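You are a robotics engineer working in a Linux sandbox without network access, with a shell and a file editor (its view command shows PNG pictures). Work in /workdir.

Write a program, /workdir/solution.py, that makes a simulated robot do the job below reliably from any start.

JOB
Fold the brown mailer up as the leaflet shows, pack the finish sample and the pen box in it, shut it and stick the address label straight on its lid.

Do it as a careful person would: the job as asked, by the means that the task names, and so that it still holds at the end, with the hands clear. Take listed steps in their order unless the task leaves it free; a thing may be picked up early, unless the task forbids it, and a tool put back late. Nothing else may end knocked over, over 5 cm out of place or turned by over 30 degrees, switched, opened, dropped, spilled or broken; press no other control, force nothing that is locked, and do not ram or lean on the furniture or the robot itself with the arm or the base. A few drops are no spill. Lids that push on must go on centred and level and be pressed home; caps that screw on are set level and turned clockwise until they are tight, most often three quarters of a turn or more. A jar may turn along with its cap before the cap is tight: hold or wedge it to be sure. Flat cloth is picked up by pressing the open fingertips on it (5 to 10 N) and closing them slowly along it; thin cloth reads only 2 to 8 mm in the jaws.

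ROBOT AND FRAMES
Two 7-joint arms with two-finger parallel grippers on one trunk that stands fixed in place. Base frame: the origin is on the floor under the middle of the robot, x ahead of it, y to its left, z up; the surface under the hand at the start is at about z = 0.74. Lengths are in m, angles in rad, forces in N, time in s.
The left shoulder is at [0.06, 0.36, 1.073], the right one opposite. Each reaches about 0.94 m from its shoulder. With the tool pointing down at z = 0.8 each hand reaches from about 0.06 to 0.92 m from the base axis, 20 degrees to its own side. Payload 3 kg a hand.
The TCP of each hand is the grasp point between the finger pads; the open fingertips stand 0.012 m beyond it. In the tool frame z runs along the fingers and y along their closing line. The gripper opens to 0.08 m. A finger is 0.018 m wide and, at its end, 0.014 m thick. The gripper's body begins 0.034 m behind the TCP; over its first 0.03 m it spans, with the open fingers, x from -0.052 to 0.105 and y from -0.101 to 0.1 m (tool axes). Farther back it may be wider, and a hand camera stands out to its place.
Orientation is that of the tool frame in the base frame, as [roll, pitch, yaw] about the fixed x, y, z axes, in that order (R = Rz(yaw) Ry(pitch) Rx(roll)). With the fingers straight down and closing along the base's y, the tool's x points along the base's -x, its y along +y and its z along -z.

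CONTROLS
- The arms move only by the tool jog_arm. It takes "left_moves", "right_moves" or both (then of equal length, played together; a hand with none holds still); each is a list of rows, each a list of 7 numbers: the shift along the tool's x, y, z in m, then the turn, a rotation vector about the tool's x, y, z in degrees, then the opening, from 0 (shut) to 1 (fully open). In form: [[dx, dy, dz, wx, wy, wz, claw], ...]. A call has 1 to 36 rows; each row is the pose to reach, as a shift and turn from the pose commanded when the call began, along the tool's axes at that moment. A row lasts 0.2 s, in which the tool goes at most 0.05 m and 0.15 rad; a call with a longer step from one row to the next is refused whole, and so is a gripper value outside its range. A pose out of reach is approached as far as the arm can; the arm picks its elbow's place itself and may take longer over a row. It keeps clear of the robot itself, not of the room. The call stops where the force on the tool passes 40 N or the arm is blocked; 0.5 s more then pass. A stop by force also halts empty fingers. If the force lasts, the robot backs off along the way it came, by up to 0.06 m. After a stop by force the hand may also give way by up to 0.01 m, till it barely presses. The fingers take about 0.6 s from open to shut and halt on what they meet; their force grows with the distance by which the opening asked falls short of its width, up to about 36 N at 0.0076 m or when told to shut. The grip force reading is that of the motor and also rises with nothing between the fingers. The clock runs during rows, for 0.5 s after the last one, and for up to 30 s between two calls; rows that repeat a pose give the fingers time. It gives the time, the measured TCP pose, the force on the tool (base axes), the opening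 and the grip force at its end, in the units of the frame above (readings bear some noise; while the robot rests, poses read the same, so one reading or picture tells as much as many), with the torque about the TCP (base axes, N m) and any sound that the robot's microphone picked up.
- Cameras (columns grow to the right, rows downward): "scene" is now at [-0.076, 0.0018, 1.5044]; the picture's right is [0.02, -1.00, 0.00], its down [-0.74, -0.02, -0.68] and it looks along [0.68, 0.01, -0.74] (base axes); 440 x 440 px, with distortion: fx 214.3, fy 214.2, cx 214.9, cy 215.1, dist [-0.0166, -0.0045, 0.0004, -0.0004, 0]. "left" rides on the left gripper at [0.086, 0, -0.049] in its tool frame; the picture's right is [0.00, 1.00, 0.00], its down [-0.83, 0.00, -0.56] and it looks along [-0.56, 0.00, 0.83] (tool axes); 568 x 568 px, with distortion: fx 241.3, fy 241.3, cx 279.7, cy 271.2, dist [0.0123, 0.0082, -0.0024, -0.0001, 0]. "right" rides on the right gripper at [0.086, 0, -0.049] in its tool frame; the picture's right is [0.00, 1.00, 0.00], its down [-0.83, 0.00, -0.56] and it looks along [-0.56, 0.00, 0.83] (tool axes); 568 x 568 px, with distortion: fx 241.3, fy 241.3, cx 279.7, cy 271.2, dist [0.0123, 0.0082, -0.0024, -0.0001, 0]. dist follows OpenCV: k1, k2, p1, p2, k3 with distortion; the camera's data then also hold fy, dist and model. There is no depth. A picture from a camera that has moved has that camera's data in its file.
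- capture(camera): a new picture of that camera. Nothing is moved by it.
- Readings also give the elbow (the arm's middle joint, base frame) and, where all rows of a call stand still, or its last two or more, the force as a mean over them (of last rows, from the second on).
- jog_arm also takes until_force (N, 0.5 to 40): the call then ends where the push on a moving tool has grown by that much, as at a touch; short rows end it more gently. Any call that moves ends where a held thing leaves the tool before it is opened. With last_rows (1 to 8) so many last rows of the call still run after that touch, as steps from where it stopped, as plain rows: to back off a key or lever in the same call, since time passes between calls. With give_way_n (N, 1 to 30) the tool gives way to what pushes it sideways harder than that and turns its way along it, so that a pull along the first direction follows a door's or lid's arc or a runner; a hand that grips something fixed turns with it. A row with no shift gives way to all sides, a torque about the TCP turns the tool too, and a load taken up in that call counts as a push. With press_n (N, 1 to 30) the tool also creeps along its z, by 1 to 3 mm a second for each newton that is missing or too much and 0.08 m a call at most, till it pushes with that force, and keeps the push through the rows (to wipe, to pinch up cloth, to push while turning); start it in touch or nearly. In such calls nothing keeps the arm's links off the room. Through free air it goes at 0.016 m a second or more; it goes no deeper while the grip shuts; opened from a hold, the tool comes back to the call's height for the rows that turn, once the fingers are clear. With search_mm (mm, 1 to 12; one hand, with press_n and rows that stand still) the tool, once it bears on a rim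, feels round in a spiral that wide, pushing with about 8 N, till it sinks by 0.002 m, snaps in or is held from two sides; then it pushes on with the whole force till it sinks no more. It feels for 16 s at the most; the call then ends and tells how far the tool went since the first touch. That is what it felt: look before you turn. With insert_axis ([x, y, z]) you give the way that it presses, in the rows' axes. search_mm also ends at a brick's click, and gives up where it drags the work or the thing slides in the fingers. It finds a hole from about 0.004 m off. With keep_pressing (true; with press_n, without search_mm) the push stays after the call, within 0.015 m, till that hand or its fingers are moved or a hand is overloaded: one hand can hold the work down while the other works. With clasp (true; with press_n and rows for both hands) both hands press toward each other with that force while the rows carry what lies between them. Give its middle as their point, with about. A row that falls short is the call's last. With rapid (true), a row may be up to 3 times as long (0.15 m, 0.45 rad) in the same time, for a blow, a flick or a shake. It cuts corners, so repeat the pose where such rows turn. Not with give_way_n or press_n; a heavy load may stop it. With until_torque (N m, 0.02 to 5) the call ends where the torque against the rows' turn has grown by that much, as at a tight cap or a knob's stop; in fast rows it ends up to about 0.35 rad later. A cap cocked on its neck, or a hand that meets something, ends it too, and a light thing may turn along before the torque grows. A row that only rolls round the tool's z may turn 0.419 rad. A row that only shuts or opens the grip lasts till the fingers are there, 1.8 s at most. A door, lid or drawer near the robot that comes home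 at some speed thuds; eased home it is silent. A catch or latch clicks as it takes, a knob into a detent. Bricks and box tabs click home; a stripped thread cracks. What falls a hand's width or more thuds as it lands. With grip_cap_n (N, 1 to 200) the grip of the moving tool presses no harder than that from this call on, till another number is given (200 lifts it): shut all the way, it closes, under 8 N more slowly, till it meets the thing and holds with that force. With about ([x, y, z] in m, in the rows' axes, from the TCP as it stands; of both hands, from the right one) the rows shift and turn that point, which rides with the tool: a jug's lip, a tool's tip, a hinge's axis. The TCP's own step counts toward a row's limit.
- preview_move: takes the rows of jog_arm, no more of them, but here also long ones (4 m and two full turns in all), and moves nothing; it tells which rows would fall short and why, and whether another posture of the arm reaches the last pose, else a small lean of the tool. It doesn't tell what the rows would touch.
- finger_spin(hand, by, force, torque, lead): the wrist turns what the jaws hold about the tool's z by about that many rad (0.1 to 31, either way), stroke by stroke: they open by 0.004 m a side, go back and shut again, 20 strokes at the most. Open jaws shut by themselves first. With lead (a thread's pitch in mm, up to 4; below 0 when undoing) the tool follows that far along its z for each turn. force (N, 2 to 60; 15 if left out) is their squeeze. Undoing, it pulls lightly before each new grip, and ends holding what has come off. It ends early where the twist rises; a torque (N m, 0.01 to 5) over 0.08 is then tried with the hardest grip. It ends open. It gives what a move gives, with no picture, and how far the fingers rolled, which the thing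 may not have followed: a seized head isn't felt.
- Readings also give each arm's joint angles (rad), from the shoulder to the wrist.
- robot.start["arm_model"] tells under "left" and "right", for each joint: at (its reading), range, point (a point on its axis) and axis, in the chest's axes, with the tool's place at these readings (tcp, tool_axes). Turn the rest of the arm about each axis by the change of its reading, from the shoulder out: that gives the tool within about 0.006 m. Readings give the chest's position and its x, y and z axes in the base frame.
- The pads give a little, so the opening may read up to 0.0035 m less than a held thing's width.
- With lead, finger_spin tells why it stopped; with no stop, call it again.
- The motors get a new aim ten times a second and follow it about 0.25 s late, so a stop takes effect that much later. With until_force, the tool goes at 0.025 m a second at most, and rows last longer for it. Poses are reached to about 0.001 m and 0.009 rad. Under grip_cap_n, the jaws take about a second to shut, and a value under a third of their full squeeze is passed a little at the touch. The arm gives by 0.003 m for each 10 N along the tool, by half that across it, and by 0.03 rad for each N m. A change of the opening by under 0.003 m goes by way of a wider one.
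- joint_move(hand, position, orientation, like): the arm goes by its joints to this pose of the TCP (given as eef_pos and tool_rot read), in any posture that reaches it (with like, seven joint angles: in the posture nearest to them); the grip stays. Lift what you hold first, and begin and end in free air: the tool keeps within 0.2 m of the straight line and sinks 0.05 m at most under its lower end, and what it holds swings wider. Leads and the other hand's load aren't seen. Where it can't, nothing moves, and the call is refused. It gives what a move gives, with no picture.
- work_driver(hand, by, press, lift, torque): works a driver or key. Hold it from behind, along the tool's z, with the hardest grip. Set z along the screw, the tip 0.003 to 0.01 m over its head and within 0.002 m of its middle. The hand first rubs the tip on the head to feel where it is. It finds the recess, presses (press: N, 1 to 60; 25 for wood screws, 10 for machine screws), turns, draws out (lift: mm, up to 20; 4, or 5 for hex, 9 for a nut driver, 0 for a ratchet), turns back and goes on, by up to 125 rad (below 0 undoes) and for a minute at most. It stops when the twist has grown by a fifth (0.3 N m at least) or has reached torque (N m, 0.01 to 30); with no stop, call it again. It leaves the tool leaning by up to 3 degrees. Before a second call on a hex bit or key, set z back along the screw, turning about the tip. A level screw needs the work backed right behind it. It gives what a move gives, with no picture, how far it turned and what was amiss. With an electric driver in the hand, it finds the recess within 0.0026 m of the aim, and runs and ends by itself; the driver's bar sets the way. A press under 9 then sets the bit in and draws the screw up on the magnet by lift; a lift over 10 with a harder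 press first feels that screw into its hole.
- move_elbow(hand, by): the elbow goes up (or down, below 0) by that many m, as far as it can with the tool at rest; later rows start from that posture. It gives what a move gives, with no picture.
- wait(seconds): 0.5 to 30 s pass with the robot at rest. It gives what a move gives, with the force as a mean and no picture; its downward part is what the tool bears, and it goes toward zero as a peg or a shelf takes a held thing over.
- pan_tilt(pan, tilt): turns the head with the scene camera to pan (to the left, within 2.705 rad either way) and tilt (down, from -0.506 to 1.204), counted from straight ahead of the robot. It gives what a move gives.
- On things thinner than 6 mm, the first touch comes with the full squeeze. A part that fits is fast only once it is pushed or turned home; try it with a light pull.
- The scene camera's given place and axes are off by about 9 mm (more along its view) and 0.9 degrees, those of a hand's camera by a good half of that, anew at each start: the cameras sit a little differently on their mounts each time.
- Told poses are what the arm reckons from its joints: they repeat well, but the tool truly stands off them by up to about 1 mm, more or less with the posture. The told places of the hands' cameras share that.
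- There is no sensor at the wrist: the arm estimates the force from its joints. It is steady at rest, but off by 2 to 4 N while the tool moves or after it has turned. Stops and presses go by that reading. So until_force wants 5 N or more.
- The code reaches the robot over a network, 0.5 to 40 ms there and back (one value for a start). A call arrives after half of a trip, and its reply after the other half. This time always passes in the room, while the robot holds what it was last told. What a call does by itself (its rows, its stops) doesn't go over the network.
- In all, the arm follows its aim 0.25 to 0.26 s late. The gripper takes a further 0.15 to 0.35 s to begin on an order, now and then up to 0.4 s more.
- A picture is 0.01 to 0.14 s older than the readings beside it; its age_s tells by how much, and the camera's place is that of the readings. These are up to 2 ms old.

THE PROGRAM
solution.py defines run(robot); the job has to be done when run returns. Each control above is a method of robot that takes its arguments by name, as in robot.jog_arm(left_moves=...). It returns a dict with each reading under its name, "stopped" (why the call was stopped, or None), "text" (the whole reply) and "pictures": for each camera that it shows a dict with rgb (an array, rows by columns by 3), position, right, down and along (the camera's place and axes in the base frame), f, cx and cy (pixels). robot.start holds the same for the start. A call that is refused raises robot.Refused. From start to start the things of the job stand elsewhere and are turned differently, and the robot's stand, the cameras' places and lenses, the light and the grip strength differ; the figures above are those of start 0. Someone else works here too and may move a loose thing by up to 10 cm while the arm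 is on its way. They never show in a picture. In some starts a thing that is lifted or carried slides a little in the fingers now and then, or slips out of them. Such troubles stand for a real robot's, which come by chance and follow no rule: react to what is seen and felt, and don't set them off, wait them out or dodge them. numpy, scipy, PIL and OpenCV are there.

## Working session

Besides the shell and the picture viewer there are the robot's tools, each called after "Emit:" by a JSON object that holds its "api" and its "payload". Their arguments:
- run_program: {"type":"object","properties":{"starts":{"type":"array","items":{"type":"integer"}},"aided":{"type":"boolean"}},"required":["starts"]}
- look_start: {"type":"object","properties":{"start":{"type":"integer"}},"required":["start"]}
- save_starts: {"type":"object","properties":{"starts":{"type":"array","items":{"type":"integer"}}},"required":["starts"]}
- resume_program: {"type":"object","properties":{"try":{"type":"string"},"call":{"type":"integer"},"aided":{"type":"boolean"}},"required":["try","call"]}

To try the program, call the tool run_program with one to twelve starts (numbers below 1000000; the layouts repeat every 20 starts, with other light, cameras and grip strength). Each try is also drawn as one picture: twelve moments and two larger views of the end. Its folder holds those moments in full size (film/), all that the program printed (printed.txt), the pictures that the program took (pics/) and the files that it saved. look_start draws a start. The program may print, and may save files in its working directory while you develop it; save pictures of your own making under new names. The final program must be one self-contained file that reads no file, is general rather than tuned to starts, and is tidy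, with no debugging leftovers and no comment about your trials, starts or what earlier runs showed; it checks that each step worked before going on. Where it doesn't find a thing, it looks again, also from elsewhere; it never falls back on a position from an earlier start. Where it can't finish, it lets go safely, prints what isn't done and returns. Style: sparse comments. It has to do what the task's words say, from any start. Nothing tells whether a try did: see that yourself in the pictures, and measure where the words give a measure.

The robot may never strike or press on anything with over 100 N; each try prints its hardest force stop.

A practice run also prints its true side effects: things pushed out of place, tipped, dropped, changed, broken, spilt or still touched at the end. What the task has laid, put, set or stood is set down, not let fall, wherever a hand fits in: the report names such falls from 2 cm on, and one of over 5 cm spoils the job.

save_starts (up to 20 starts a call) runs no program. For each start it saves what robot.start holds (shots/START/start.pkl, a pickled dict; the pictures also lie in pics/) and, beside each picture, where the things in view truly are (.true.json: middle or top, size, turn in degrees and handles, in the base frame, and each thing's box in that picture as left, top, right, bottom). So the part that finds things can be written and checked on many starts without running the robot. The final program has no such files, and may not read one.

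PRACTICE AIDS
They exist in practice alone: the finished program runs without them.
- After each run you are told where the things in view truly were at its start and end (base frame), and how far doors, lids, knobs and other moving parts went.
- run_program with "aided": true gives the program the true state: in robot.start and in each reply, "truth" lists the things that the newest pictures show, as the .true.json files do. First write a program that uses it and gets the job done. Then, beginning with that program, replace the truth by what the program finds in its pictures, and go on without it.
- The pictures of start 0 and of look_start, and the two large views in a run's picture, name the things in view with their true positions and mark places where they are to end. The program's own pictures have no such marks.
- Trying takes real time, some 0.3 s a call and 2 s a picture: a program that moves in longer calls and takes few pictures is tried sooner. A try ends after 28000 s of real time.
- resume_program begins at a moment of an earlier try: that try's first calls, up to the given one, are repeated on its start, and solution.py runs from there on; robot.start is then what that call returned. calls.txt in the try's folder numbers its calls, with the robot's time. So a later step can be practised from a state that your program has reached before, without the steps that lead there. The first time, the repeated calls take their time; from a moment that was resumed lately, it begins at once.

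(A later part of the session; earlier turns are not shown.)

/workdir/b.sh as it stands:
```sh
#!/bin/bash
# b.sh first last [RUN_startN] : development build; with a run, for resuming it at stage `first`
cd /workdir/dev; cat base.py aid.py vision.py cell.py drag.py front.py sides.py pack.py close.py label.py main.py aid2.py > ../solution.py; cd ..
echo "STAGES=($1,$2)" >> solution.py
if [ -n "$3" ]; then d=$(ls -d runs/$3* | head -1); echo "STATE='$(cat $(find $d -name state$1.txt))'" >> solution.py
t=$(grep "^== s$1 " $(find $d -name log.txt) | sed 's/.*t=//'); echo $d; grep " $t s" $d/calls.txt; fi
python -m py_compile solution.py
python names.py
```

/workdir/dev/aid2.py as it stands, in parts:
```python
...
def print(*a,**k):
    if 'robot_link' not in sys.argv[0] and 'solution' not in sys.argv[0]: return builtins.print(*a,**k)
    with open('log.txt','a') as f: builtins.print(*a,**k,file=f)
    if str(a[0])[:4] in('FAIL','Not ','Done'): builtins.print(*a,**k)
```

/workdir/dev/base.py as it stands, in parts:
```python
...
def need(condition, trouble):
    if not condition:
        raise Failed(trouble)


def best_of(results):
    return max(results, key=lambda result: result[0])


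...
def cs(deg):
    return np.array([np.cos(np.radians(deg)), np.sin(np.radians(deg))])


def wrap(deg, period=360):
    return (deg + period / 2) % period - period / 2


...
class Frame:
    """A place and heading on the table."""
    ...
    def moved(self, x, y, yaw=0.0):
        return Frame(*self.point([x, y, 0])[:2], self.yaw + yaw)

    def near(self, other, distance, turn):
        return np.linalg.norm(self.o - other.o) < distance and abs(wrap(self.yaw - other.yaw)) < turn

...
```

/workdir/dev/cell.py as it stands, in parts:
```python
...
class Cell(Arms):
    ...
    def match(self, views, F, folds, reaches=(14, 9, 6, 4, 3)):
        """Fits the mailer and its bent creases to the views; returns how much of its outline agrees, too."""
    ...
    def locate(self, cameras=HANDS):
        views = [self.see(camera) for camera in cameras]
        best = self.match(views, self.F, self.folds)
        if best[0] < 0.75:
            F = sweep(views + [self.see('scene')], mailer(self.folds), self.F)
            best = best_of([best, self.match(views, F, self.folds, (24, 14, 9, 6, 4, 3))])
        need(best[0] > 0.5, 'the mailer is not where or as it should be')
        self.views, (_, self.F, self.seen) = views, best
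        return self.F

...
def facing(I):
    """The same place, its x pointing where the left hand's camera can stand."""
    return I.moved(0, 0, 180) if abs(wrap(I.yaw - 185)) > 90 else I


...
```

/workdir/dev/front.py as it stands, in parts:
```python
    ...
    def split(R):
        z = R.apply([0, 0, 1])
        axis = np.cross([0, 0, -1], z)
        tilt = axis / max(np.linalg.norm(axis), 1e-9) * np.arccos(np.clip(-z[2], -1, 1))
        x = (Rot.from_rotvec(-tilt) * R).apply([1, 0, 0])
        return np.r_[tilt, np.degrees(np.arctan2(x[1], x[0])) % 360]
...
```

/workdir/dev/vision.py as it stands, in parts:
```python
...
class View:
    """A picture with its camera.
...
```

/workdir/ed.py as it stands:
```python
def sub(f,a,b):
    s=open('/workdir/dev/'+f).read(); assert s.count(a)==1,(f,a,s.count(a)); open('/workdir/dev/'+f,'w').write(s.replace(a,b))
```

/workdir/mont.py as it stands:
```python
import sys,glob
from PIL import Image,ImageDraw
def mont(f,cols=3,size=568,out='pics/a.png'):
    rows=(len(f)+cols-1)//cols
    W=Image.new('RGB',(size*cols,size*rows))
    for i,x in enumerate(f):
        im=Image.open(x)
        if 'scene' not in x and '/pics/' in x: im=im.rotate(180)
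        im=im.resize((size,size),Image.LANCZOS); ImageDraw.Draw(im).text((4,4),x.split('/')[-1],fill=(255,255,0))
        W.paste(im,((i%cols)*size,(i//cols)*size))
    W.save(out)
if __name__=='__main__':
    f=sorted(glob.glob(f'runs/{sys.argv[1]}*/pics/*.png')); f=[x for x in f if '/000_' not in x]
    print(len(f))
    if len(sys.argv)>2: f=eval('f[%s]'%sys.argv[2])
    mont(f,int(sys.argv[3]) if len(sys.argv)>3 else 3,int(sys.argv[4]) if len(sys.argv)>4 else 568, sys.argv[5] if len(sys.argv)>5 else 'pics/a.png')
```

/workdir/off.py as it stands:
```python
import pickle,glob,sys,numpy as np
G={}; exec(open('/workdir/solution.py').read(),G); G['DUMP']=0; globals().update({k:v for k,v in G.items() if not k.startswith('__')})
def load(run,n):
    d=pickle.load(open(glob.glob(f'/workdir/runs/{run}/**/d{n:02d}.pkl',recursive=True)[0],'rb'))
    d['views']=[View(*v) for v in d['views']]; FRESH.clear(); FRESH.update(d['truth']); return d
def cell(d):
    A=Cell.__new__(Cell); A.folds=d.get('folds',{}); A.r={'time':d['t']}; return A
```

Emit:
{"api": "resume_program", "payload": {"try": "runs/105_start2001", "call": 226, "aided": true}}

```text
start 2001: the program ran to its end; ended at 530 s after 113 calls; force stops 0; side effects: none; picture: runs/109_start2001/film.png
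truly, at the start (base frame, m): brown mailer middle [0.505, -0.067, 0.741], turned -94.0 degrees; finish sample middle [0.55, 0.23, 0.748], turned -93.0 degrees; brown mailer inside top [0.509, -0.067, 0.743], turned -94.0 degrees; pen box middle [0.737, 0.15, 0.748], turned 17.0 degrees; address label middle [0.598, -0.364, 0.815], turned -58.0 degrees; label feeder middle [0.635, -0.341, 0.777], turned -58.0 degrees; brown mailer left inner wall middle [0.518, 0.11, 0.741], turned to -0.0 degrees (shut 90.0, open 0.0); brown mailer left wall top middle [0.516, 0.078, 0.741], turned to -0.0 degrees (shut 90.0, open 0.0); brown mailer right inner wall middle [0.493, -0.244, 0.741], turned to -0.0 degrees (shut 90.0, open 0.0); brown mailer right wall top middle [0.495, -0.213, 0.741], turned to -0.0 degrees (shut 90.0, open 0.0); brown mailer right back ear middle [0.578, -0.175, 0.741], turned to 0.0 degrees (shut 90.0, open 0.0); brown mailer left outer wall middle [0.513, 0.046, 0.741], turned to -0.0 degrees (shut 90.0, open 0.0); brown mailer right outer wall middle [0.497, -0.18, 0.741], turned to -0.0 degrees (shut 90.0, open 0.0); brown mailer right lid wing middle [0.659, -0.172, 0.741], turned to 0.0 degrees (shut 90.0, open 0.0); brown mailer left front ear middle [0.433, 0.041, 0.741], turned to -0.0 degrees (shut 90.0, open 0.0); brown mailer left back ear middle [0.592, 0.03, 0.741], turned to 0.0 degrees (shut 90.0, open 0.0)
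truly, at the end (base frame, m): brown mailer middle [0.412, -0.058, 0.741], turned -33.0 degrees; finish sample middle [0.345, 0.143, 0.748], turned -154.0 degrees; brown mailer inside top [0.414, -0.055, 0.743], turned -33.0 degrees; pen box middle [0.365, 0.149, 0.765], turned 116.0 degrees; address label middle [0.598, -0.364, 0.815], turned -58.0 degrees; brown mailer left lid wing middle [0.36, 0.034, 0.85], turned to 1.5 degrees (shut 90.0, open 0.0); brown mailer left wall top middle [0.345, -0.015, 0.801], turned to 86.4 degrees (shut 90.0, open 0.0); brown mailer left outer wall middle [0.342, -0.013, 0.771], turned to 89.5 degrees (shut 90.0, open 0.0); brown mailer left inner wall middle [0.348, -0.017, 0.772], turned to 92.9 degrees (shut 90.0, open 0.0); brown mailer lid middle [0.439, -0.016, 0.85], turned to 6.5 degrees (shut 90.0, open 0.0); brown mailer tuck flap middle [0.436, -0.021, 0.926], turned to 0.5 degrees (shut 90.0, open 0.0); brown mailer right lid wing middle [0.518, -0.067, 0.85], turned to 1.3 degrees (shut 90.0, open 0.0); brown mailer back wall middle [0.441, -0.014, 0.771], turned to 87.8 degrees (shut 90.0, open 0.0); brown mailer right wall top middle [0.48, -0.101, 0.8], turned to 90.6 degrees (shut 90.0, open 0.0); brown mailer right outer wall middle [0.483, -0.103, 0.771], turned to 89.5 degrees (shut 90.0, open 0.0); brown mailer right inner wall middle [0.477, -0.099, 0.772], turned to 88.7 degrees (shut 90.0, open 0.0)
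truly, parts that move: brown mailer left inner wall turns from 90 (shut) to 0 (open) degrees: -0 at the start, -0 to 92.9 on the way, 92.9 at the end; brown mailer left wall top turns from 90 (shut) to 0 (open) degrees: -0 at the start, -0 to 88.8 on the way, 86.4 at the end; brown mailer right inner wall turns from 90 (shut) to 0 (open) degrees: -0 at the start, -0 to 88.7 on the way, 88.7 at the end; brown mailer right wall top turns from 90 (shut) to 0 (open) degrees: -0 at the start, -0 to 90.6 on the way, 90.6 at the end; brown mailer right back ear turns from 90 (shut) to 0 (open) degrees: 0 at the start, 0 to 89.4 on the way, 89.4 at the end; brown mailer left outer wall turns from 90 (shut) to 0 (open) degrees: -0 at the start, -0 to 90 on the way, 89.5 at the end; brown mailer right outer wall turns from 90 (shut) to 0 (open) degrees: -0 at the start, -0 to 89.5 on the way, 89.5 at the end; brown mailer right lid wing turns from 90 (shut) to 0 (open) degrees: 0 at the start, 0 to 1.3 on the way, 1.3 at the end
FAILED the mailer is not where or as it should be
```

```bash
cd /workdir && W=100 ./lg 109_start2001 | grep -v "^slide\|^piled" | sed 's/ err.*//' | awk '{printf "%s | ", $0}' | sed 's/  */ /g'; python - <<'E'
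from mont import mont
import glob
f=sorted(glob.glob('runs/109_start2001/pics/*_left.png')); print([x.split('/')[-1][:3] for x in f]); mont(f[-19:-1],6,200)
E
```

```text
== s10 [0.2,-0.1,-0.1,2.8,-0.0,0.4,-0.6] [1.2,0.1,-0.6,2.5,0.2,0.5,-0.3] t=380.6 | pen 0.89 0.99 top 34 (609 449 91) | fin 0.70 0.97 top 17 (589 449 -180) | pen 1.13 0.99 top 34 (609 449 90) | fin held t=394 -16 0 11 1 0 | pen held t=394 -36 0 -6 -89 0 | loc#4 t=394 0.99 d(-0.2 -0.2 -0.2) | loc#6 t=399 0.99 d(0.2 -0.0 -0.0) | fin at t=403 474 217 8 -180 0 | pen at t=403 496 272 20 91 12 | DROP (4, 0.4) | loc#7 t=410 0.99 d(0.1 0.1 0.2) | contents 0.00 0.00 t=410 M(0 0 1) 0/0 BW=88 FW=90 LFE=89 LIW=90 LWT=89 L=5 RFE=89 RIW=89 ROW=90 RWT= | carried t=417 M(480 4 10) -90/1 LBE=89 LIW=93 LOW=90 l(2 2 -1|9.6) r(0 4 -2|0.0) | loc#8 t=421 0.99 d(-0.2 -0.5 0.2) | pen 0.65 0.41 top 34 (490 273 101) | fin 0.50 0.75 top 17 (473 217 -180) | pen 0.81 0.91 top 29 (495 274 91) | pen held t=447 1 0 10 -0 12 | carried t=449 M(480 5 1) -90/0 LWT=86 RBE=89 l(4 0 0|25.3) r(0 3 0|0.0) | pen held t=450 1 -0 9 1 8 | pen at t=452 494 214 25 91 0 | untwist left [1.19, 0.265, -0.805, 2.529, 0.421, 0.466, 1.602] [1.539, -0.086, -1.52, 2.183, -0.106, | [0.703, -0.01, -0.703, 2.187, -0.01, 0.963, 0.007] | pen 0.81 0.92 top 34 (493 214 91) | fin 0.55 0.95 top 17 (473 217 -180) | pen 1.19 0.99 top 34 (493 215 91) | fin held t=474 -15 -0 10 0 0 | pen held t=474 -35 -4 -7 -90 0 | loc#15 t=474 1.00 d(0.2 -0.1 0.0) | fin at t=480 469 196 8 -180 0 | pen at t=480 490 192 25 90 0 | DROP (3, 1) | loc#17 t=487 0.99 d(-0.2 0.3 -0.0) | contents 0.00 0.00 t=487 M(0 0 1) -0/0 l(0 1 -1|69.8) r(-1 1 -1|0.0) | pen 0.85 0.81 top 17 (504 187 92) | fin 0.55 0.98 top 17 (469 195 -179) | pen 1.09 0.99 top 34 (489 192 91) | fin held t=511 -15 0 11 1 0 |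 pen held t=511 -36 -3 -6 -89 0 | loc#21 t=511 0.68 d(26.9 -41.5 26.3) | loc#22 t=511 0.05 d(15.2 2.8 -7.7) | loc#24 t=517 0.20 d(10.5 -19.4 8.1) | loc#25 t=517 0.20 d(8.7 10.2 -18.3) | FAILED the mailer is not where or as it should be | STOP 523.3 stopped in row 19 (left hand): the force on the tool changed by as much as was asked; the | fin at t=524 345 143 8 -154 0 | pen at t=524 365 149 25 116 0 | ['267', '269', '277', '279', '286', '291', '302', '306', '309', '311', '314', '327', '329', '337', '342', '347', '350', '353', '355', '358', '367', '369', '374']
```

View /workdir/pics/a.png

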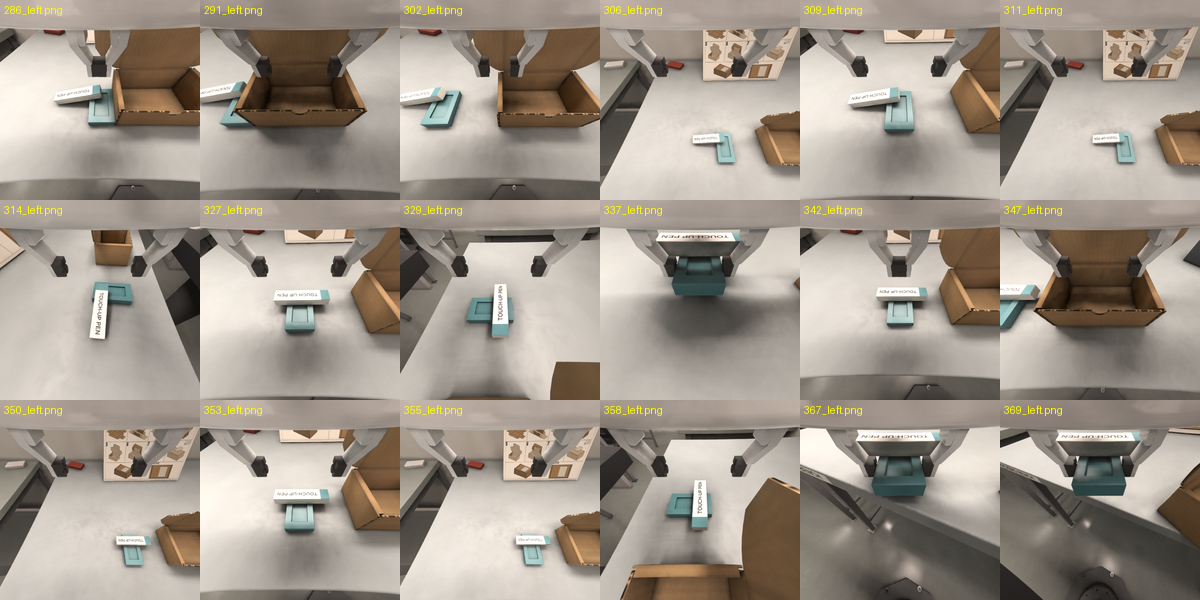

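```bash
cd /workdir && cat > /tmp/e.py <<'E'
from ed import sub
sub('cell.py', '''    """The same place, its x pointing where the left hand's camera can stand."""
    return I.moved(0, 0, 180) if abs(wrap(I.yaw - 185)) > 90 else I
''', '''    """The same place, its x pointing where the left hand's camera can stand: toward the robot and away from the box."""
    return I.moved(0, 0, 180) if abs(wrap(I.yaw - (185 if I.o[1] > 400 else 160))) > 90 else I
''')
sub('cell.py', '''        need(best[0] > 0.5,''', '''        if not best[1].near(self.F, 15, 6):
            best = best_of([best, self.match(views, best[1], self.folds, (24, 14, 14, 9, 6, 4, 3))])
        need(best[0] > 0.5,''')
E
PYTHONPATH=. python /tmp/e.py && ./b.sh 0 99 && cat > t14.py <<'E'
"""locate() with a displaced belief, on dumps of a whole run"""
from off import *
import sys,json,os
from multiprocessing import Pool
G['print']=lambda *a,**k:None
run=sys.argv[1]
def job(n):
    d=load(run,n)
    if d['kind']!='mailer': return
    A=cell(d); A.F=Frame(*d['F']); s0,T,_=A.match(d['views'],A.F,A.folds)
    if s0<0.85: return
    rng=np.random.default_rng(n); out=[]
    blind=View(d['views'][0].picture,d['views'][0].mount,d['views'][0].grey_,d['views'][0].hands); blind.valid=blind.valid*0
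    for k in range(6):
        A.F=T.moved(*rng.uniform(40,100)*cs(60*k+rng.uniform(0,60)),rng.uniform(-20,20)); V=list(d['views'])+[d['views'][2] if len(d['views'])>2 else blind]
        A.see=lambda c:V.pop(0)
        try: F=A.locate(d['views']); out.append('.' if F.near(T,4,2) else 'X(%.0f)'%np.linalg.norm(F.o-T.o))
        except Failed: out.append('F')
    return '%d t%.0f %s'%(n,d['t'],''.join(out))
if __name__=='__main__':
    cv2.setNumThreads(1)
    print(' | '.join(r for r in Pool(2).map(job,sorted(int(f[-6:-4]) for f in glob.glob(f'runs/{run}/d*.pkl'))) if r))
E
time python t14.py 105_start2016; python - <<'E'
from off import *
d=load('109_start2001',21); A=cell(d); A.F=Frame(*d['F']); V=d['views']+d['views'][1:]; A.see=lambda c:V.pop(0); A.locate()
E
```

```text
10 t61 .F.FFF | 11 t82 FFF.FF | 12 t92 FFFF.F | 13 t203 FFFFFF | 14 t211 FF.F.F | 15 t241 FFFF.F | 16 t255 F...FF | 17 t255 F.F... | 19 t320 ..FF.. | 20 t330 .FF..F | 21 t346 ....F. | 22 t346 ...... | 24 t386 ...... | 29 t406 FFFF.. | 30 t408 ...... | 32 t416 FFFF.F | 33 t419 ...... | 34 t426 ....X(140)X(86) | 35 t456 ...... | 38 t488 F..F.. | 39 t488 .FF... | 41 t495 X(30)X(30)X(30)X(30).F | 42 t498 X(33)X(34)FX(34)X(33)X(33) | 43 t512 ...... | 44 t512 ...... | 49 t542 F.F.FF | 50 t602 ......
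loc#0 t=511 0.68 d(26.9 -41.5 26.3) err(-0.8 -0.5 -0.7)
loc#0 t=511 0.05 d(15.2 2.8 -7.7) err(-100.6 -28.0 -58.7)
loc#0 t=511 0.99 d(0.4 0.3 0.8) err(-0.4 -0.2 0.2)
real	3m37.661s
user	6m51.927s
sys	0m17.343s
```

```bash
cd /workdir && ls && wc -l dev/*.py && cat b.sh && cat t14.py
```

```text
__pycache__
b.sh
dev
dm.py
ed.py
fake.py
geo.py
go.sh
kin.py
lay.py
lay.txt
lg
mk.sh
mock.py
mont.py
names.py
off.py
old
pics
probe.py
runs
shots
solution.py
start0
t1.py
t10.py
t11.py
t12.py
t13.py
t14.py
t2.py
t3.py
t4.py
t5.py
t6.py
t7.py
t8.py
t9.py
tr.py
v1.py
v2.py
vis.py
   65 dev/aid.py
   71 dev/aid2.py
  210 dev/base.py
  195 dev/cell.py
  176 dev/close.py
   55 dev/drag.py
   54 dev/e1.py
   11 dev/e2.py
   20 dev/e3.py
   13 dev/e4.py
   10 dev/e5.py
  184 dev/front.py
   17 dev/inject.py
   95 dev/label.py
  113 dev/main.py
  163 dev/pack.py
  184 dev/sides.py
   13 dev/tmp.py
  227 dev/vision.py
 1876 total
#!/bin/bash
# b.sh first last [RUN_startN] : development build; with a run, for resuming it at stage `first`
cd /workdir/dev; cat base.py aid.py vision.py cell.py drag.py front.py sides.py pack.py close.py label.py main.py aid2.py > ../solution.py; cd ..
echo "STAGES=($1,$2)" >> solution.py
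if [ -n "$3" ]; then d=$(ls -d runs/$3* | head -1); echo "STATE='$(cat $(find $d -name state$1.txt))'" >> solution.py
t=$(grep "^== s$1 " $(find $d -name log.txt) | sed 's/.*t=//'); echo $d; grep " $t s" $d/calls.txt; fi
python -m py_compile solution.py
python names.py
"""locate() with a displaced belief, on dumps of a whole run"""
from off import *
import sys,json,os
from multiprocessing import Pool
G['print']=lambda *a,**k:None
run=sys.argv[1]
def job(n):
    d=load(run,n)
    if d['kind']!='mailer': return
    A=cell(d); A.F=Frame(*d['F']); s0,T,_=A.match(d['views'],A.F,A.folds)
    if s0<0.85: return
    rng=np.random.default_rng(n); out=[]
    blind=View(d['views'][0].picture,d['views'][0].mount,d['views'][0].grey_,d['views'][0].hands); blind.valid=blind.valid*0
    for k in range(6):
        A.F=T.moved(*rng.uniform(40,100)*cs(60*k+rng.uniform(0,60)),rng.uniform(-20,20)); V=list(d['views'])+[d['views'][2] if len(d['views'])>2 else blind]
        A.see=lambda c:V.pop(0)
        try: F=A.locate(d['views']); out.append('.' if F.near(T,4,2) else 'X(%.0f)'%np.linalg.norm(F.o-T.o))
        except Failed: out.append('F')
    return '%d t%.0f %s'%(n,d['t'],''.join(out))
if __name__=='__main__':
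    cv2.setNumThreads(1)
    print(' | '.join(r for r in Pool(2).map(job,sorted(int(f[-6:-4]) for f in glob.glob(f'runs/{run}/d*.pkl'))) if r))
```

```bash
cd /workdir && cat dev/base.py
```

```text
import re

import cv2
import numpy as np
from scipy.optimize import least_squares
from scipy.spatial.transform import Rotation as Rot

HANDS = ('left', 'right')
HAND = {-1: 'left', 1: 'right'}
SIDE = {-1: ' left', 1: ' right'}
TABLE = 740.0


class Failed(Exception):
    pass


def need(condition, trouble):
    if not condition:
        raise Failed(trouble)


def best_of(results):
    return max(results, key=lambda result: result[0])


# Lengths are in mm and angles in degrees; heights count from the table top.

def rot(axis, deg):
    return Rot.from_euler(axis, deg, degrees=True)


def cs(deg):
    return np.array([np.cos(np.radians(deg)), np.sin(np.radians(deg))])


def wrap(deg, period=360):
    return (deg + period / 2) % period - period / 2


def steps(a, b, step):
    return np.linspace(a, b, max(1, int(np.ceil(abs(b - a) / step))) + 1)[1:]


def plumb(camera):
    """Tool pointing down, its camera toward the given bearing."""
    return rot('z', camera) * rot('x', 180)


class Pose:
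    def __init__(self, p, R, g=0.0):
        self.p, self.R, self.g = np.array(p, float), R, g

    def shifted(self, d):
        return Pose(self.p + d, self.R, self.g)

    def up(self, h):
        return self.shifted([0, 0, h])

    def back(self, d):
        return self.shifted(self.R.apply([0, 0, -d]))

    def gap(self, g):
        return Pose(self.p, self.R, g)

    def toward(self, other, t):
        turn = Rot.from_rotvec((other.R * self.R.inv()).as_rotvec() * t)
        return Pose(self.p + t * (other.p - self.p), turn * self.R, self.g + t * (other.g - self.g))


class Frame:
    """A place and heading on the table."""

    def __init__(self, x, y, yaw):
        self.o, self.yaw, self.R = np.array([x, y, 0.0]), yaw, rot('z', yaw)

    def point(self, p):
        return self.o + np.asarray(p, float) @ self.R.as_matrix().T

    def local(self, p):
        return (np.asarray(p, float) - self.o) @ self.R.as_matrix()

    def pose(self, p, R, g=0.0, at=(0, 0, 12)):
        """The pose that puts the tool's point `at` on p."""
        R = self.R * R
        return Pose(self.point(p) - R.apply(np.array(at, float)), R, g)

    def moved(self, x, y, yaw=0.0):
        return Frame(*self.point([x, y, 0])[:2], self.yaw + yaw)

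    def near(self, other, distance, turn):
        return np.linalg.norm(self.o - other.o) < distance and abs(wrap(self.yaw - other.yaw)) < turn

    def toward(self, other, t):
        return Frame(*(self.o + t * (other.o - self.o))[:2], self.yaw + t * wrap(other.yaw - self.yaw))


BASE = Frame(0, 0, 0)


class Arms:
    def __init__(self, robot):
        self.robot, self.r, self.clicks = robot, robot.start, 0
        self.cmd = {h: self.measured(h) for h in HANDS}

    def measured(self, h):
        return Pose(np.array(self.r[h + '_eef_pos']) * 1000 - [0, 0, TABLE],
                    Rot.from_euler('xyz', self.r[h + '_tool_rot']), self.r[h + '_finger_gap'] * 1000)

    def layers(self, h):
        """How many thicknesses of card lie between the fingers."""
        return np.digitize(self.measured(h).g, (1, 3.25, 7.6, 20))

    def wait(self, seconds):
        self.r = self.robot.wait(seconds=seconds)
        self.clicks += 'click' in str(self.r.get('heard'))

    def posture(self, h, swivel):
        """The arm's joint angles for its present pose with the upper arm's joint at `swivel` (rad; 0 is elbow up)."""
        model = {k: np.array(v, float) for k, v in self.robot.start['arm_model'][h].items()}

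        def tool(q):
            p, R = model['tcp'], Rot.identity()
            for turn, point in zip(Rot.from_rotvec((model['axis'] * (q - model['at'])[:, None])[::-1]), model['point'][::-1]):
                p, R = point + turn.apply(p - point), turn * R
            return p, R

        def misfit(q):
            p, R = tool(q)
            return np.r_[100 * (p - place), 30 * (R * axes.inv()).as_rotvec(), q[2] - swivel]

        now = np.array(self.r[h + '_joint angles'])
        place, axes = tool(now)
        return least_squares(misfit, now, max_nfev=25).x

    def swivel(self, h, angle):
        """Swings the elbow round in small steps, so that the hand stays where it is."""
        now = self.r[h + '_joint angles'][2]
        for step in steps(now, angle, 0.55) if abs(now - angle) > 0.2 else ():
            self.rejoint(h, self.posture(h, step).tolist())

    def rejoint(self, h, angles):
        """Takes the hand's present pose with other joint angles, if there is a way to them."""
        P = self.cmd[h]
        try:
            self.r = self.robot.joint_move(hand=h, position=((P.p + [0, 0, TABLE]) / 1000).tolist(),
                                           orientation=P.R.as_euler('xyz').tolist(), like=angles)
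        except self.robot.Refused:
            print('REFUSED', h, self.r[h + '_joint angles'], np.round(angles, 1))  #dbg
            return
        if self.r['stopped']:
            self.cmd[h] = self.measured(h).gap(P.g)
            raise Failed('a move was cut short: ' + self.r['stopped'])

    def move(self, paths, v=240, w=42, jump=False, retries=2, **options):
        """Runs the hands through their poses together; returns why they did not get there, or None."""
        paths = {h: [p] if isinstance(p, Pose) else list(p) for h, p in paths.items()}
        last, rows = {h: self.cmd[h] for h in paths}, []
        for i in range(max(map(len, paths.values()))):
            goal = {h: p[min(i, len(p) - 1)] for h, p in paths.items()}
            seconds = max(max(np.linalg.norm(goal[h].p - last[h].p) / v,
                              np.degrees((goal[h].R * last[h].R.inv()).magnitude()) / w) for h in paths)
            if jump:
                last = {h: last[h].gap(goal[h].g) for h in paths}
            rows += [{h: last[h].toward(goal[h], t) for h in paths} for t in steps(0, 1, 0.2001 / max(seconds, 0.1))]
            last = goal
        for first in range(0, len(rows), 36):
            chunk, moves = rows[first:first + 36], {}
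            for h in paths:
                start, inv = self.cmd[h].p, self.cmd[h].R.inv()
                moves[h + '_moves'] = [np.r_[inv.apply(row[h].p - start) / 1000, (inv * row[h].R).as_rotvec(degrees=True),
                                             np.clip(row[h].g / 80, 0, 1)].tolist() for row in chunk]
            self.r = self.robot.jog_arm(**moves, **options)
            self.clicks += 'click' in str(self.r.get('heard'))
            self.cmd.update(chunk[-1])
            short = [h for h in paths if any(key.startswith(h + ' hand out of reach') for key in self.r)]
            if self.r['stopped'] or short:
                print('STOP', self.r['time'], str(self.r['stopped'])[:90], [v for k, v in self.r.items() if 'out of reach' in k], [self.r[h + '_joint angles'] for h in HANDS if short])  #dbg
                why, meant = self.r['stopped'] or 'out of reach', dict(self.cmd)
                for h in HANDS if self.r['stopped'] else short:
                    self.cmd[h] = self.measured(h).gap(self.cmd[h].g)
                stop = re.search(r'row (\d+) \((left|right) hand', why)
                if not (stop and retries and ('left the tool' in why or stop[2] not in paths)):
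                    return why
                # A thing that shifts in the fingers, or a jolt to the hand that holds still, need not end the move.
                if stop[2] not in paths and self.move({stop[2]: meant[stop[2]]}, v=14, retries=0):
                    return why
                rest = rows[first + min(int(stop[1]), len(chunk)) - 1:]
                self.cmd.update({h: self.cmd[h].gap(rest[0][h].g) for h in paths})
                return self.move({h: [row[h] for row in rest] for h in paths}, v + 5, w + 0.5, jump, retries - 1, **options)
        return None

    def go(self, paths, v=240, w=42, **options):
        why = self.move(paths, v, w, **options)
        need(not why, 'a move was cut short: %s' % why)

    def grip(self, h, g, **options):
        self.go({h: self.cmd[h].gap(g)}, **options)

    def pinch(self, h):
        """Shuts the fingers and tells whether they hold one panel."""
        self.grip(h, 0)
        return self.layers(h) == 1

    def look(self, camera):
        reply = self.robot.capture(camera=camera)
        self.r = {**self.r, **reply}  #dbg
        return reply['pictures'][camera]
```

```bash
cd /workdir && cat dev/vision.py
```

```text
def rect(x0, x1, y0, y1):
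    return [(x0, y0), (x1, y0), (x1, y1), (x0, y1)]


def whole(half):
    return half + [(-x, y) for x, y in half[::-1]]


def prism(outline, low, high):
    return np.array([[(x, y, z) for x, y in outline] for z in (low, high)], float)


# The blank, x to the right and y toward the lid: each panel's parent, a point of its crease, and its outline.
EAR = [(80, 54), (123, 54), (127, 57), (127, 93), (102, 107.5), (80, 109)]
WING = [(72, 114), (79, 114.5), (92.5, 121.3), (105, 132.4), (115, 145.4), (122, 158), (122, 186.6), (72, 204.5)]
PANELS = {
    'base': (None, None, rect(-83.2, 83.2, -51.5, 51.5)),
    'front': ('base', (0, -51.5), whole([(80, -51.5), (80, -110), (11, -110), (9, -104), (4, -100)])),
    'back': ('base', (0, 51.5), rect(-80, 80, 51.5, 110.7)),
    'lid': ('back', (0, 110.7), rect(-72, 72, 110.7, 210.2)),
    'flap': ('lid', (0, 210.2), whole([(67.5, 210.2), (67.5, 244), (62, 257), (49, 263.4)])),
    **{name + SIDE[side]: (parent.format(SIDE[side]), (side * crease, 0), [(side * x, y) for x, y in outline])
       for side in SIDE for name, parent, crease, outline in (
           ('front ear', 'front', 80, [(x, -y) for x, y in EAR]),
           ('back ear', 'back', 80, EAR),
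           ('wing', 'lid', 72, WING),
           ('outer', 'base', 83.2, rect(83.2, 142.3, -53, 53)),
           ('ridge', 'outer{}', 142.3, rect(142.3, 149.1, -49, 49)),
           ('inner', 'ridge{}', 149.1, [(149.1, -49), (206, -46), (206, 46), (149.1, 49)]))}}


def mailer(folds):
    """The panels as prisms, their creases bent by the given angles."""
    places, prisms = {None: (np.eye(3), np.zeros(3))}, []
    for name, (parent, crease, outline) in PANELS.items():
        R, t = places[parent]
        if folds.get(name):
            pivot, axis = np.array([*crease, 1.5]), np.sign([crease[1], -crease[0], 0])
            bend = Rot.from_rotvec(axis * folds[name], degrees=True).as_matrix()
            R, t = R @ bend, t + R @ (pivot - bend @ pivot)
        places[name] = R, t
        prisms.append(prism(outline, 0, 3) @ R.T + t)
    return prisms


class View:
    """A picture with its camera.

    `mount` corrects the camera: shift, turn, focal length (%) and how far colours bleed (pixels); `grey` its colour cast.
    """

    def __init__(self, picture, mount, grey, hands=()):
        self.picture, self.mount, self.hands = picture, mount, hands
        self.eye = np.array(picture['position']) * 1000 - [0, 0, TABLE]
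        self.axes = Rot.from_matrix([picture[k] for k in ('right', 'down', 'along')]).as_matrix()
        self.K = np.array([[picture['f'], 0, picture['cx']], [0, picture.get('fy', picture['f']), picture['cy']], [0, 0, 1]])
        rgb = cv2.undistort(np.asarray(picture['rgb'], np.float32), self.K, np.array(picture.get('dist', np.zeros(5)), float))
        self.valid = cv2.erode(np.uint8(rgb.max(2) > 0), np.ones((5, 5), np.uint8), borderValue=0)
        self.rgb = cv2.GaussianBlur(rgb, (0, 0), 0.6)
        red, green, blue = cv2.split(np.float32(np.minimum(self.rgb / grey, 255 / max(grey))))
        # Where a picture is overexposed, little is left of a colour, and that little counts for more.
        washed = np.clip((self.rgb.max(2) - 238) / 12, 0, 1)
        self.card = np.clip(((1 + 3 * washed) * (red - blue) / (red + blue + 12) - 0.08) / 0.2, 0, 1)
        self.plain = 1 - self.card
        self.teal = np.clip(((1 + 2 * washed) * (green - red) / (green + red + 12) - 0.02) / 0.1, 0, 1)
        shade = 3 * np.log(self.rgb[..., 0] + 12)
        self.light = cv2.morphologyEx(shade, cv2.MORPH_CLOSE, np.ones((5, 5), np.uint8))
        self.dark = cv2.morphologyEx(-shade, cv2.MORPH_CLOSE, cv2.getStructuringElement(cv2.MORPH_ELLIPSE, (11, 11)))

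    def project(self, points):
        """Pixels, and the mm that a pixel spans there."""
        q = ((points - self.eye) @ self.axes.T - self.mount[:3]) @ Rot.from_rotvec(self.mount[3:6], degrees=True).as_matrix().T
        depth = np.maximum(q[..., 2] * (1 - self.mount[6] / 100), 5)
        return q[..., :2] / depth[..., None] * np.diag(self.K)[:2] + self.K[:2, 2], depth / self.K[0, 0]

    def paint(self, solids, zoom=1):
        mask = np.zeros(np.multiply(self.card.shape, zoom), np.uint8)
        for solid in solids:
            pixels, scale = self.project(solid.reshape(-1, 3))
            if scale.max() > 0.05:
                corners = np.round(((np.clip(pixels, -9999, 9999) + 0.5) * zoom - 0.5) * 8).astype(np.int32)
                cv2.fillConvexPoly(mask, cv2.convexHull(corners), 1, shift=3)
        return mask

    def clear(self):
        return cv2.erode(self.valid * (1 - self.paint(self.hands)), np.ones((7, 7), np.uint8))

    def at(self, image, points):
        """The image's values at these points; nan where they are out of view or behind a hand."""
        pixels = self.project(points)[0]
        values = probe(image, pixels)
        values[probe(self.clear(), pixels) == 0] = np.nan
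        return values

    def edges(self, image, prisms, reach):
        """Pairs points of the prisms' silhouette with where `image` falls off, within `reach` mm of them.

        Returns the points (as weights of the corners), their outward normals and the pixels found (nan for none).
        """
        corners, weights, tangents = np.concatenate([p.reshape(-1, 3) for p in prisms]), [], []
        unit, first = np.eye(len(corners)), 0
        for n in (p.shape[1] for p in prisms):
            for i in range(n):
                for a, b in np.add([(i, (i + 1) % n), (n + i, n + (i + 1) % n), (i, n + i)], first):
                    length = np.linalg.norm(corners[b] - corners[a])
                    for s in np.arange(3, length - 2.9, 4):
                        tangents.append((unit[b] - unit[a]) / length)
                        weights.append(unit[a] + s * tangents[-1])
            first += 2 * n
        weights, tangents = np.array(weights + weights), np.concatenate([tangents, np.negative(tangents)])
        pixels, scale = self.project(weights @ corners)
        normals = (self.project((weights + tangents) @ corners)[0] - pixels)[:, ::-1] * [1, -1]
        stretch = np.linalg.norm(normals, axis=1) + 1e-9
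        normals /= stretch[:, None]
        solid = probe(self.paint(prisms, 3), (pixels[:, None] + normals[:, None] * np.c_[[-2, 0.6, 2, 4]] + 0.5) * 3 - 0.5)
        keep = (solid == [1, 0, 0, 0]).all(1) & (scale > 0.15) & (stretch * scale > 0.35)
        keep &= probe(self.clear(), pixels[:, None])[:, 0] > 0
        weights, pixels, normals, scale = weights[keep], pixels[keep], normals[keep], scale[keep]
        if not keep.any():
            return weights, normals, pixels
        span, offsets = np.clip(reach / scale, 2.5, 40)[:, None], np.arange(-44, 44.1, 0.5)
        profile = probe(image, pixels[:, None] + normals[:, None] * offsets[:, None], cv2.BORDER_REPLICATE)
        fall = np.pad(profile[:, :-8] - profile[:, 8:], ((0, 0), (4, 4)))
        best = (fall * np.clip(1 - (offsets / span / 1.3) ** 2, 0, 1)).argmax(1)
        slope = np.clip(-np.gradient(profile, axis=1), 1e-6, None) ** 2 * (np.abs(offsets - offsets[best, None]) < 3.1)
        shift = (slope * offsets).sum(1) / slope.sum(1)
        shift[(fall[np.arange(len(best)), best] < 0.35) | (np.abs(shift) > span[:, 0])] = np.nan
        return weights, normals, pixels + normals * shift[:, None]


def probe(image, pixels, border=cv2.BORDER_CONSTANT):
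    return cv2.remap(image, np.clip(pixels, -9999, 9999).astype(np.float32), None, cv2.INTER_LINEAR, borderMode=border)


def fit(scene, colour, guess, spread, reaches=(16, 10, 6, 4, 3)):
    """Adjusts x till the prisms in scene(x), a list of (view, prisms), lie on the edges of that colour.

    Returns x and the share of the visible silhouette that was found.
    """
    def misses(x):
        out = []
        for (view, prisms), (weights, normals, found) in zip(scene(x), pairs):
            if len(weights):
                pixels, scale = view.project(weights @ np.concatenate([p.reshape(-1, 3) for p in prisms]))
                out.append((((pixels - found) * normals).sum(1) + view.mount[7]) * scale / np.hypot(0.7, 0.4 * scale))
        return np.concatenate(out + [[np.nan]])

    guess, spread = np.array(guess, float), np.array(spread, float)
    x = guess.copy()
    for reach in reaches:
        pairs = [view.edges(getattr(view, colour), prisms, reach) for view, prisms in scene(x)]
        miss = misses(x)
        seen = np.isfinite(miss)
        J = np.array([(misses(x + 0.05 * e) - miss)[seen] / 0.05 for e in np.eye(len(x))]).T
        step = np.zeros(len(x))
        for width in np.linspace(reach / 2, max(1.0, reach / 5), 6):
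            weight = 0.1 / (1 + ((miss[seen] + J @ step) / width) ** 2)
            step = -np.linalg.solve(J.T * weight @ J + np.diag(spread ** -2.0), J.T * weight @ miss[seen] + (x - guess) / spread ** 2)
        x += step
    return x, np.mean(np.abs(misses(x)) < 2.2)


def grid(x0, x1, y0, y1, z, step=3):
    return np.mgrid[x0:x1:step, y0:y1:step, z:z + 1][..., 0].transpose(1, 2, 0).astype(float)


def search(view, places, layers):
    """Where on a grid of places, and how turned, each layer's outlines stand out best in its image; and how much."""
    size = int(max(np.linalg.norm(o, axis=1).max() for _, outlines in layers for o in outlines) / 3) + 6
    plans = [view.at(image, places) for image, _ in layers]
    known, plans, best = np.float32(np.isfinite(plans[0])), np.nan_to_num(plans), (0.0, None)

    def mean(plan, mask):
        total, share = (cv2.filter2D(image, -1, mask / mask.sum(), borderType=cv2.BORDER_CONSTANT) for image in (plan, known))
        return total / np.where(share > 0.4, share, np.nan)

    for yaw in range(-180, 180, 6):
        match = np.inf
        for plan, (_, outlines) in zip(plans, layers):
            inside = np.zeros((2 * size + 1, 2 * size + 1), np.float32)
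            for outline in outlines:
                corners = (np.array(outline) @ [cs(yaw), cs(yaw + 90)] / 3 + size)[:, ::-1]
                cv2.fillPoly(inside, [np.round(corners * 8).astype(np.int32)], 1, shift=3)
            around = cv2.dilate(inside, cv2.getStructuringElement(cv2.MORPH_ELLIPSE, (7, 7))) - inside
            contrast = np.clip(np.nan_to_num(mean(plan, inside) - mean(plan, around)), 1e-3, None)
            match = 1 / (1 / match + 1 / (len(layers) * contrast))
        if match.max() > best[0]:
            best = match.max(), Frame(*places.reshape(-1, 3)[match.argmax(), :2], yaw)
    return best


def sweep(views, prisms, F):
    """The place around F at which the most of these panels fall on card in the views."""
    points = np.concatenate([0.85 * p[1] + 0.15 * p[1].mean(0) for p in prisms])
    shifts, best = grid(-136, 137, -136, 137, 0, 8).reshape(-1, 1, 3), (0, F)
    for yaw in range(-42, 43, 6):
        cloud = shifts + F.moved(0, 0, yaw).point(points)
        score = sum(np.nan_to_num(view.at(view.card, cloud), nan=0.8).sum(1) for view in views)
        if score.max() > best[0]:
            best = score.max(), Frame(*(F.o + shifts[score.argmax(), 0])[:2], F.yaw + yaw)
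    return best[1]


BLANK = [outline for _, _, outline in PANELS.values()]
SAMPLE = rect(-45, 45, -27, 27)
PEN_BODY, PEN_BAND, PEN_WORDS = rect(-38, 55, -13, 13), rect(-54.5, -38.5, -12.5, 12.5), rect(-32, 49, -3.5, 3.5)
LABEL = rect(-31, 31, -41, 41)


def spot(view, name, places):
    return search(view, places, {
        'mailer': [(view.card, BLANK)],
        'finish sample': [(view.teal, [SAMPLE])],
        'pen box': [(view.light, [PEN_BODY]), (view.teal, [PEN_BAND])],
        'address label': [(view.light / 4, [LABEL])]}[name])


def table_edge(views):
    """How far ahead the light table top begins."""
    places = grid(165, 460, -250, 350, 0, 1)[:, ::5]
    plans = np.hstack([view.at(view.light, places) for view in views])
    rise = np.clip(np.nan_to_num(plans[6:] - plans[:-6]), -2, 2).sum(1)
    need(rise.max() > 30, "the table's edge was not found")
    near = np.abs(np.arange(len(rise)) - rise.argmax()) < 6
    return np.average(places[3:-3, 0, 0], weights=rise ** 2 * near)
```

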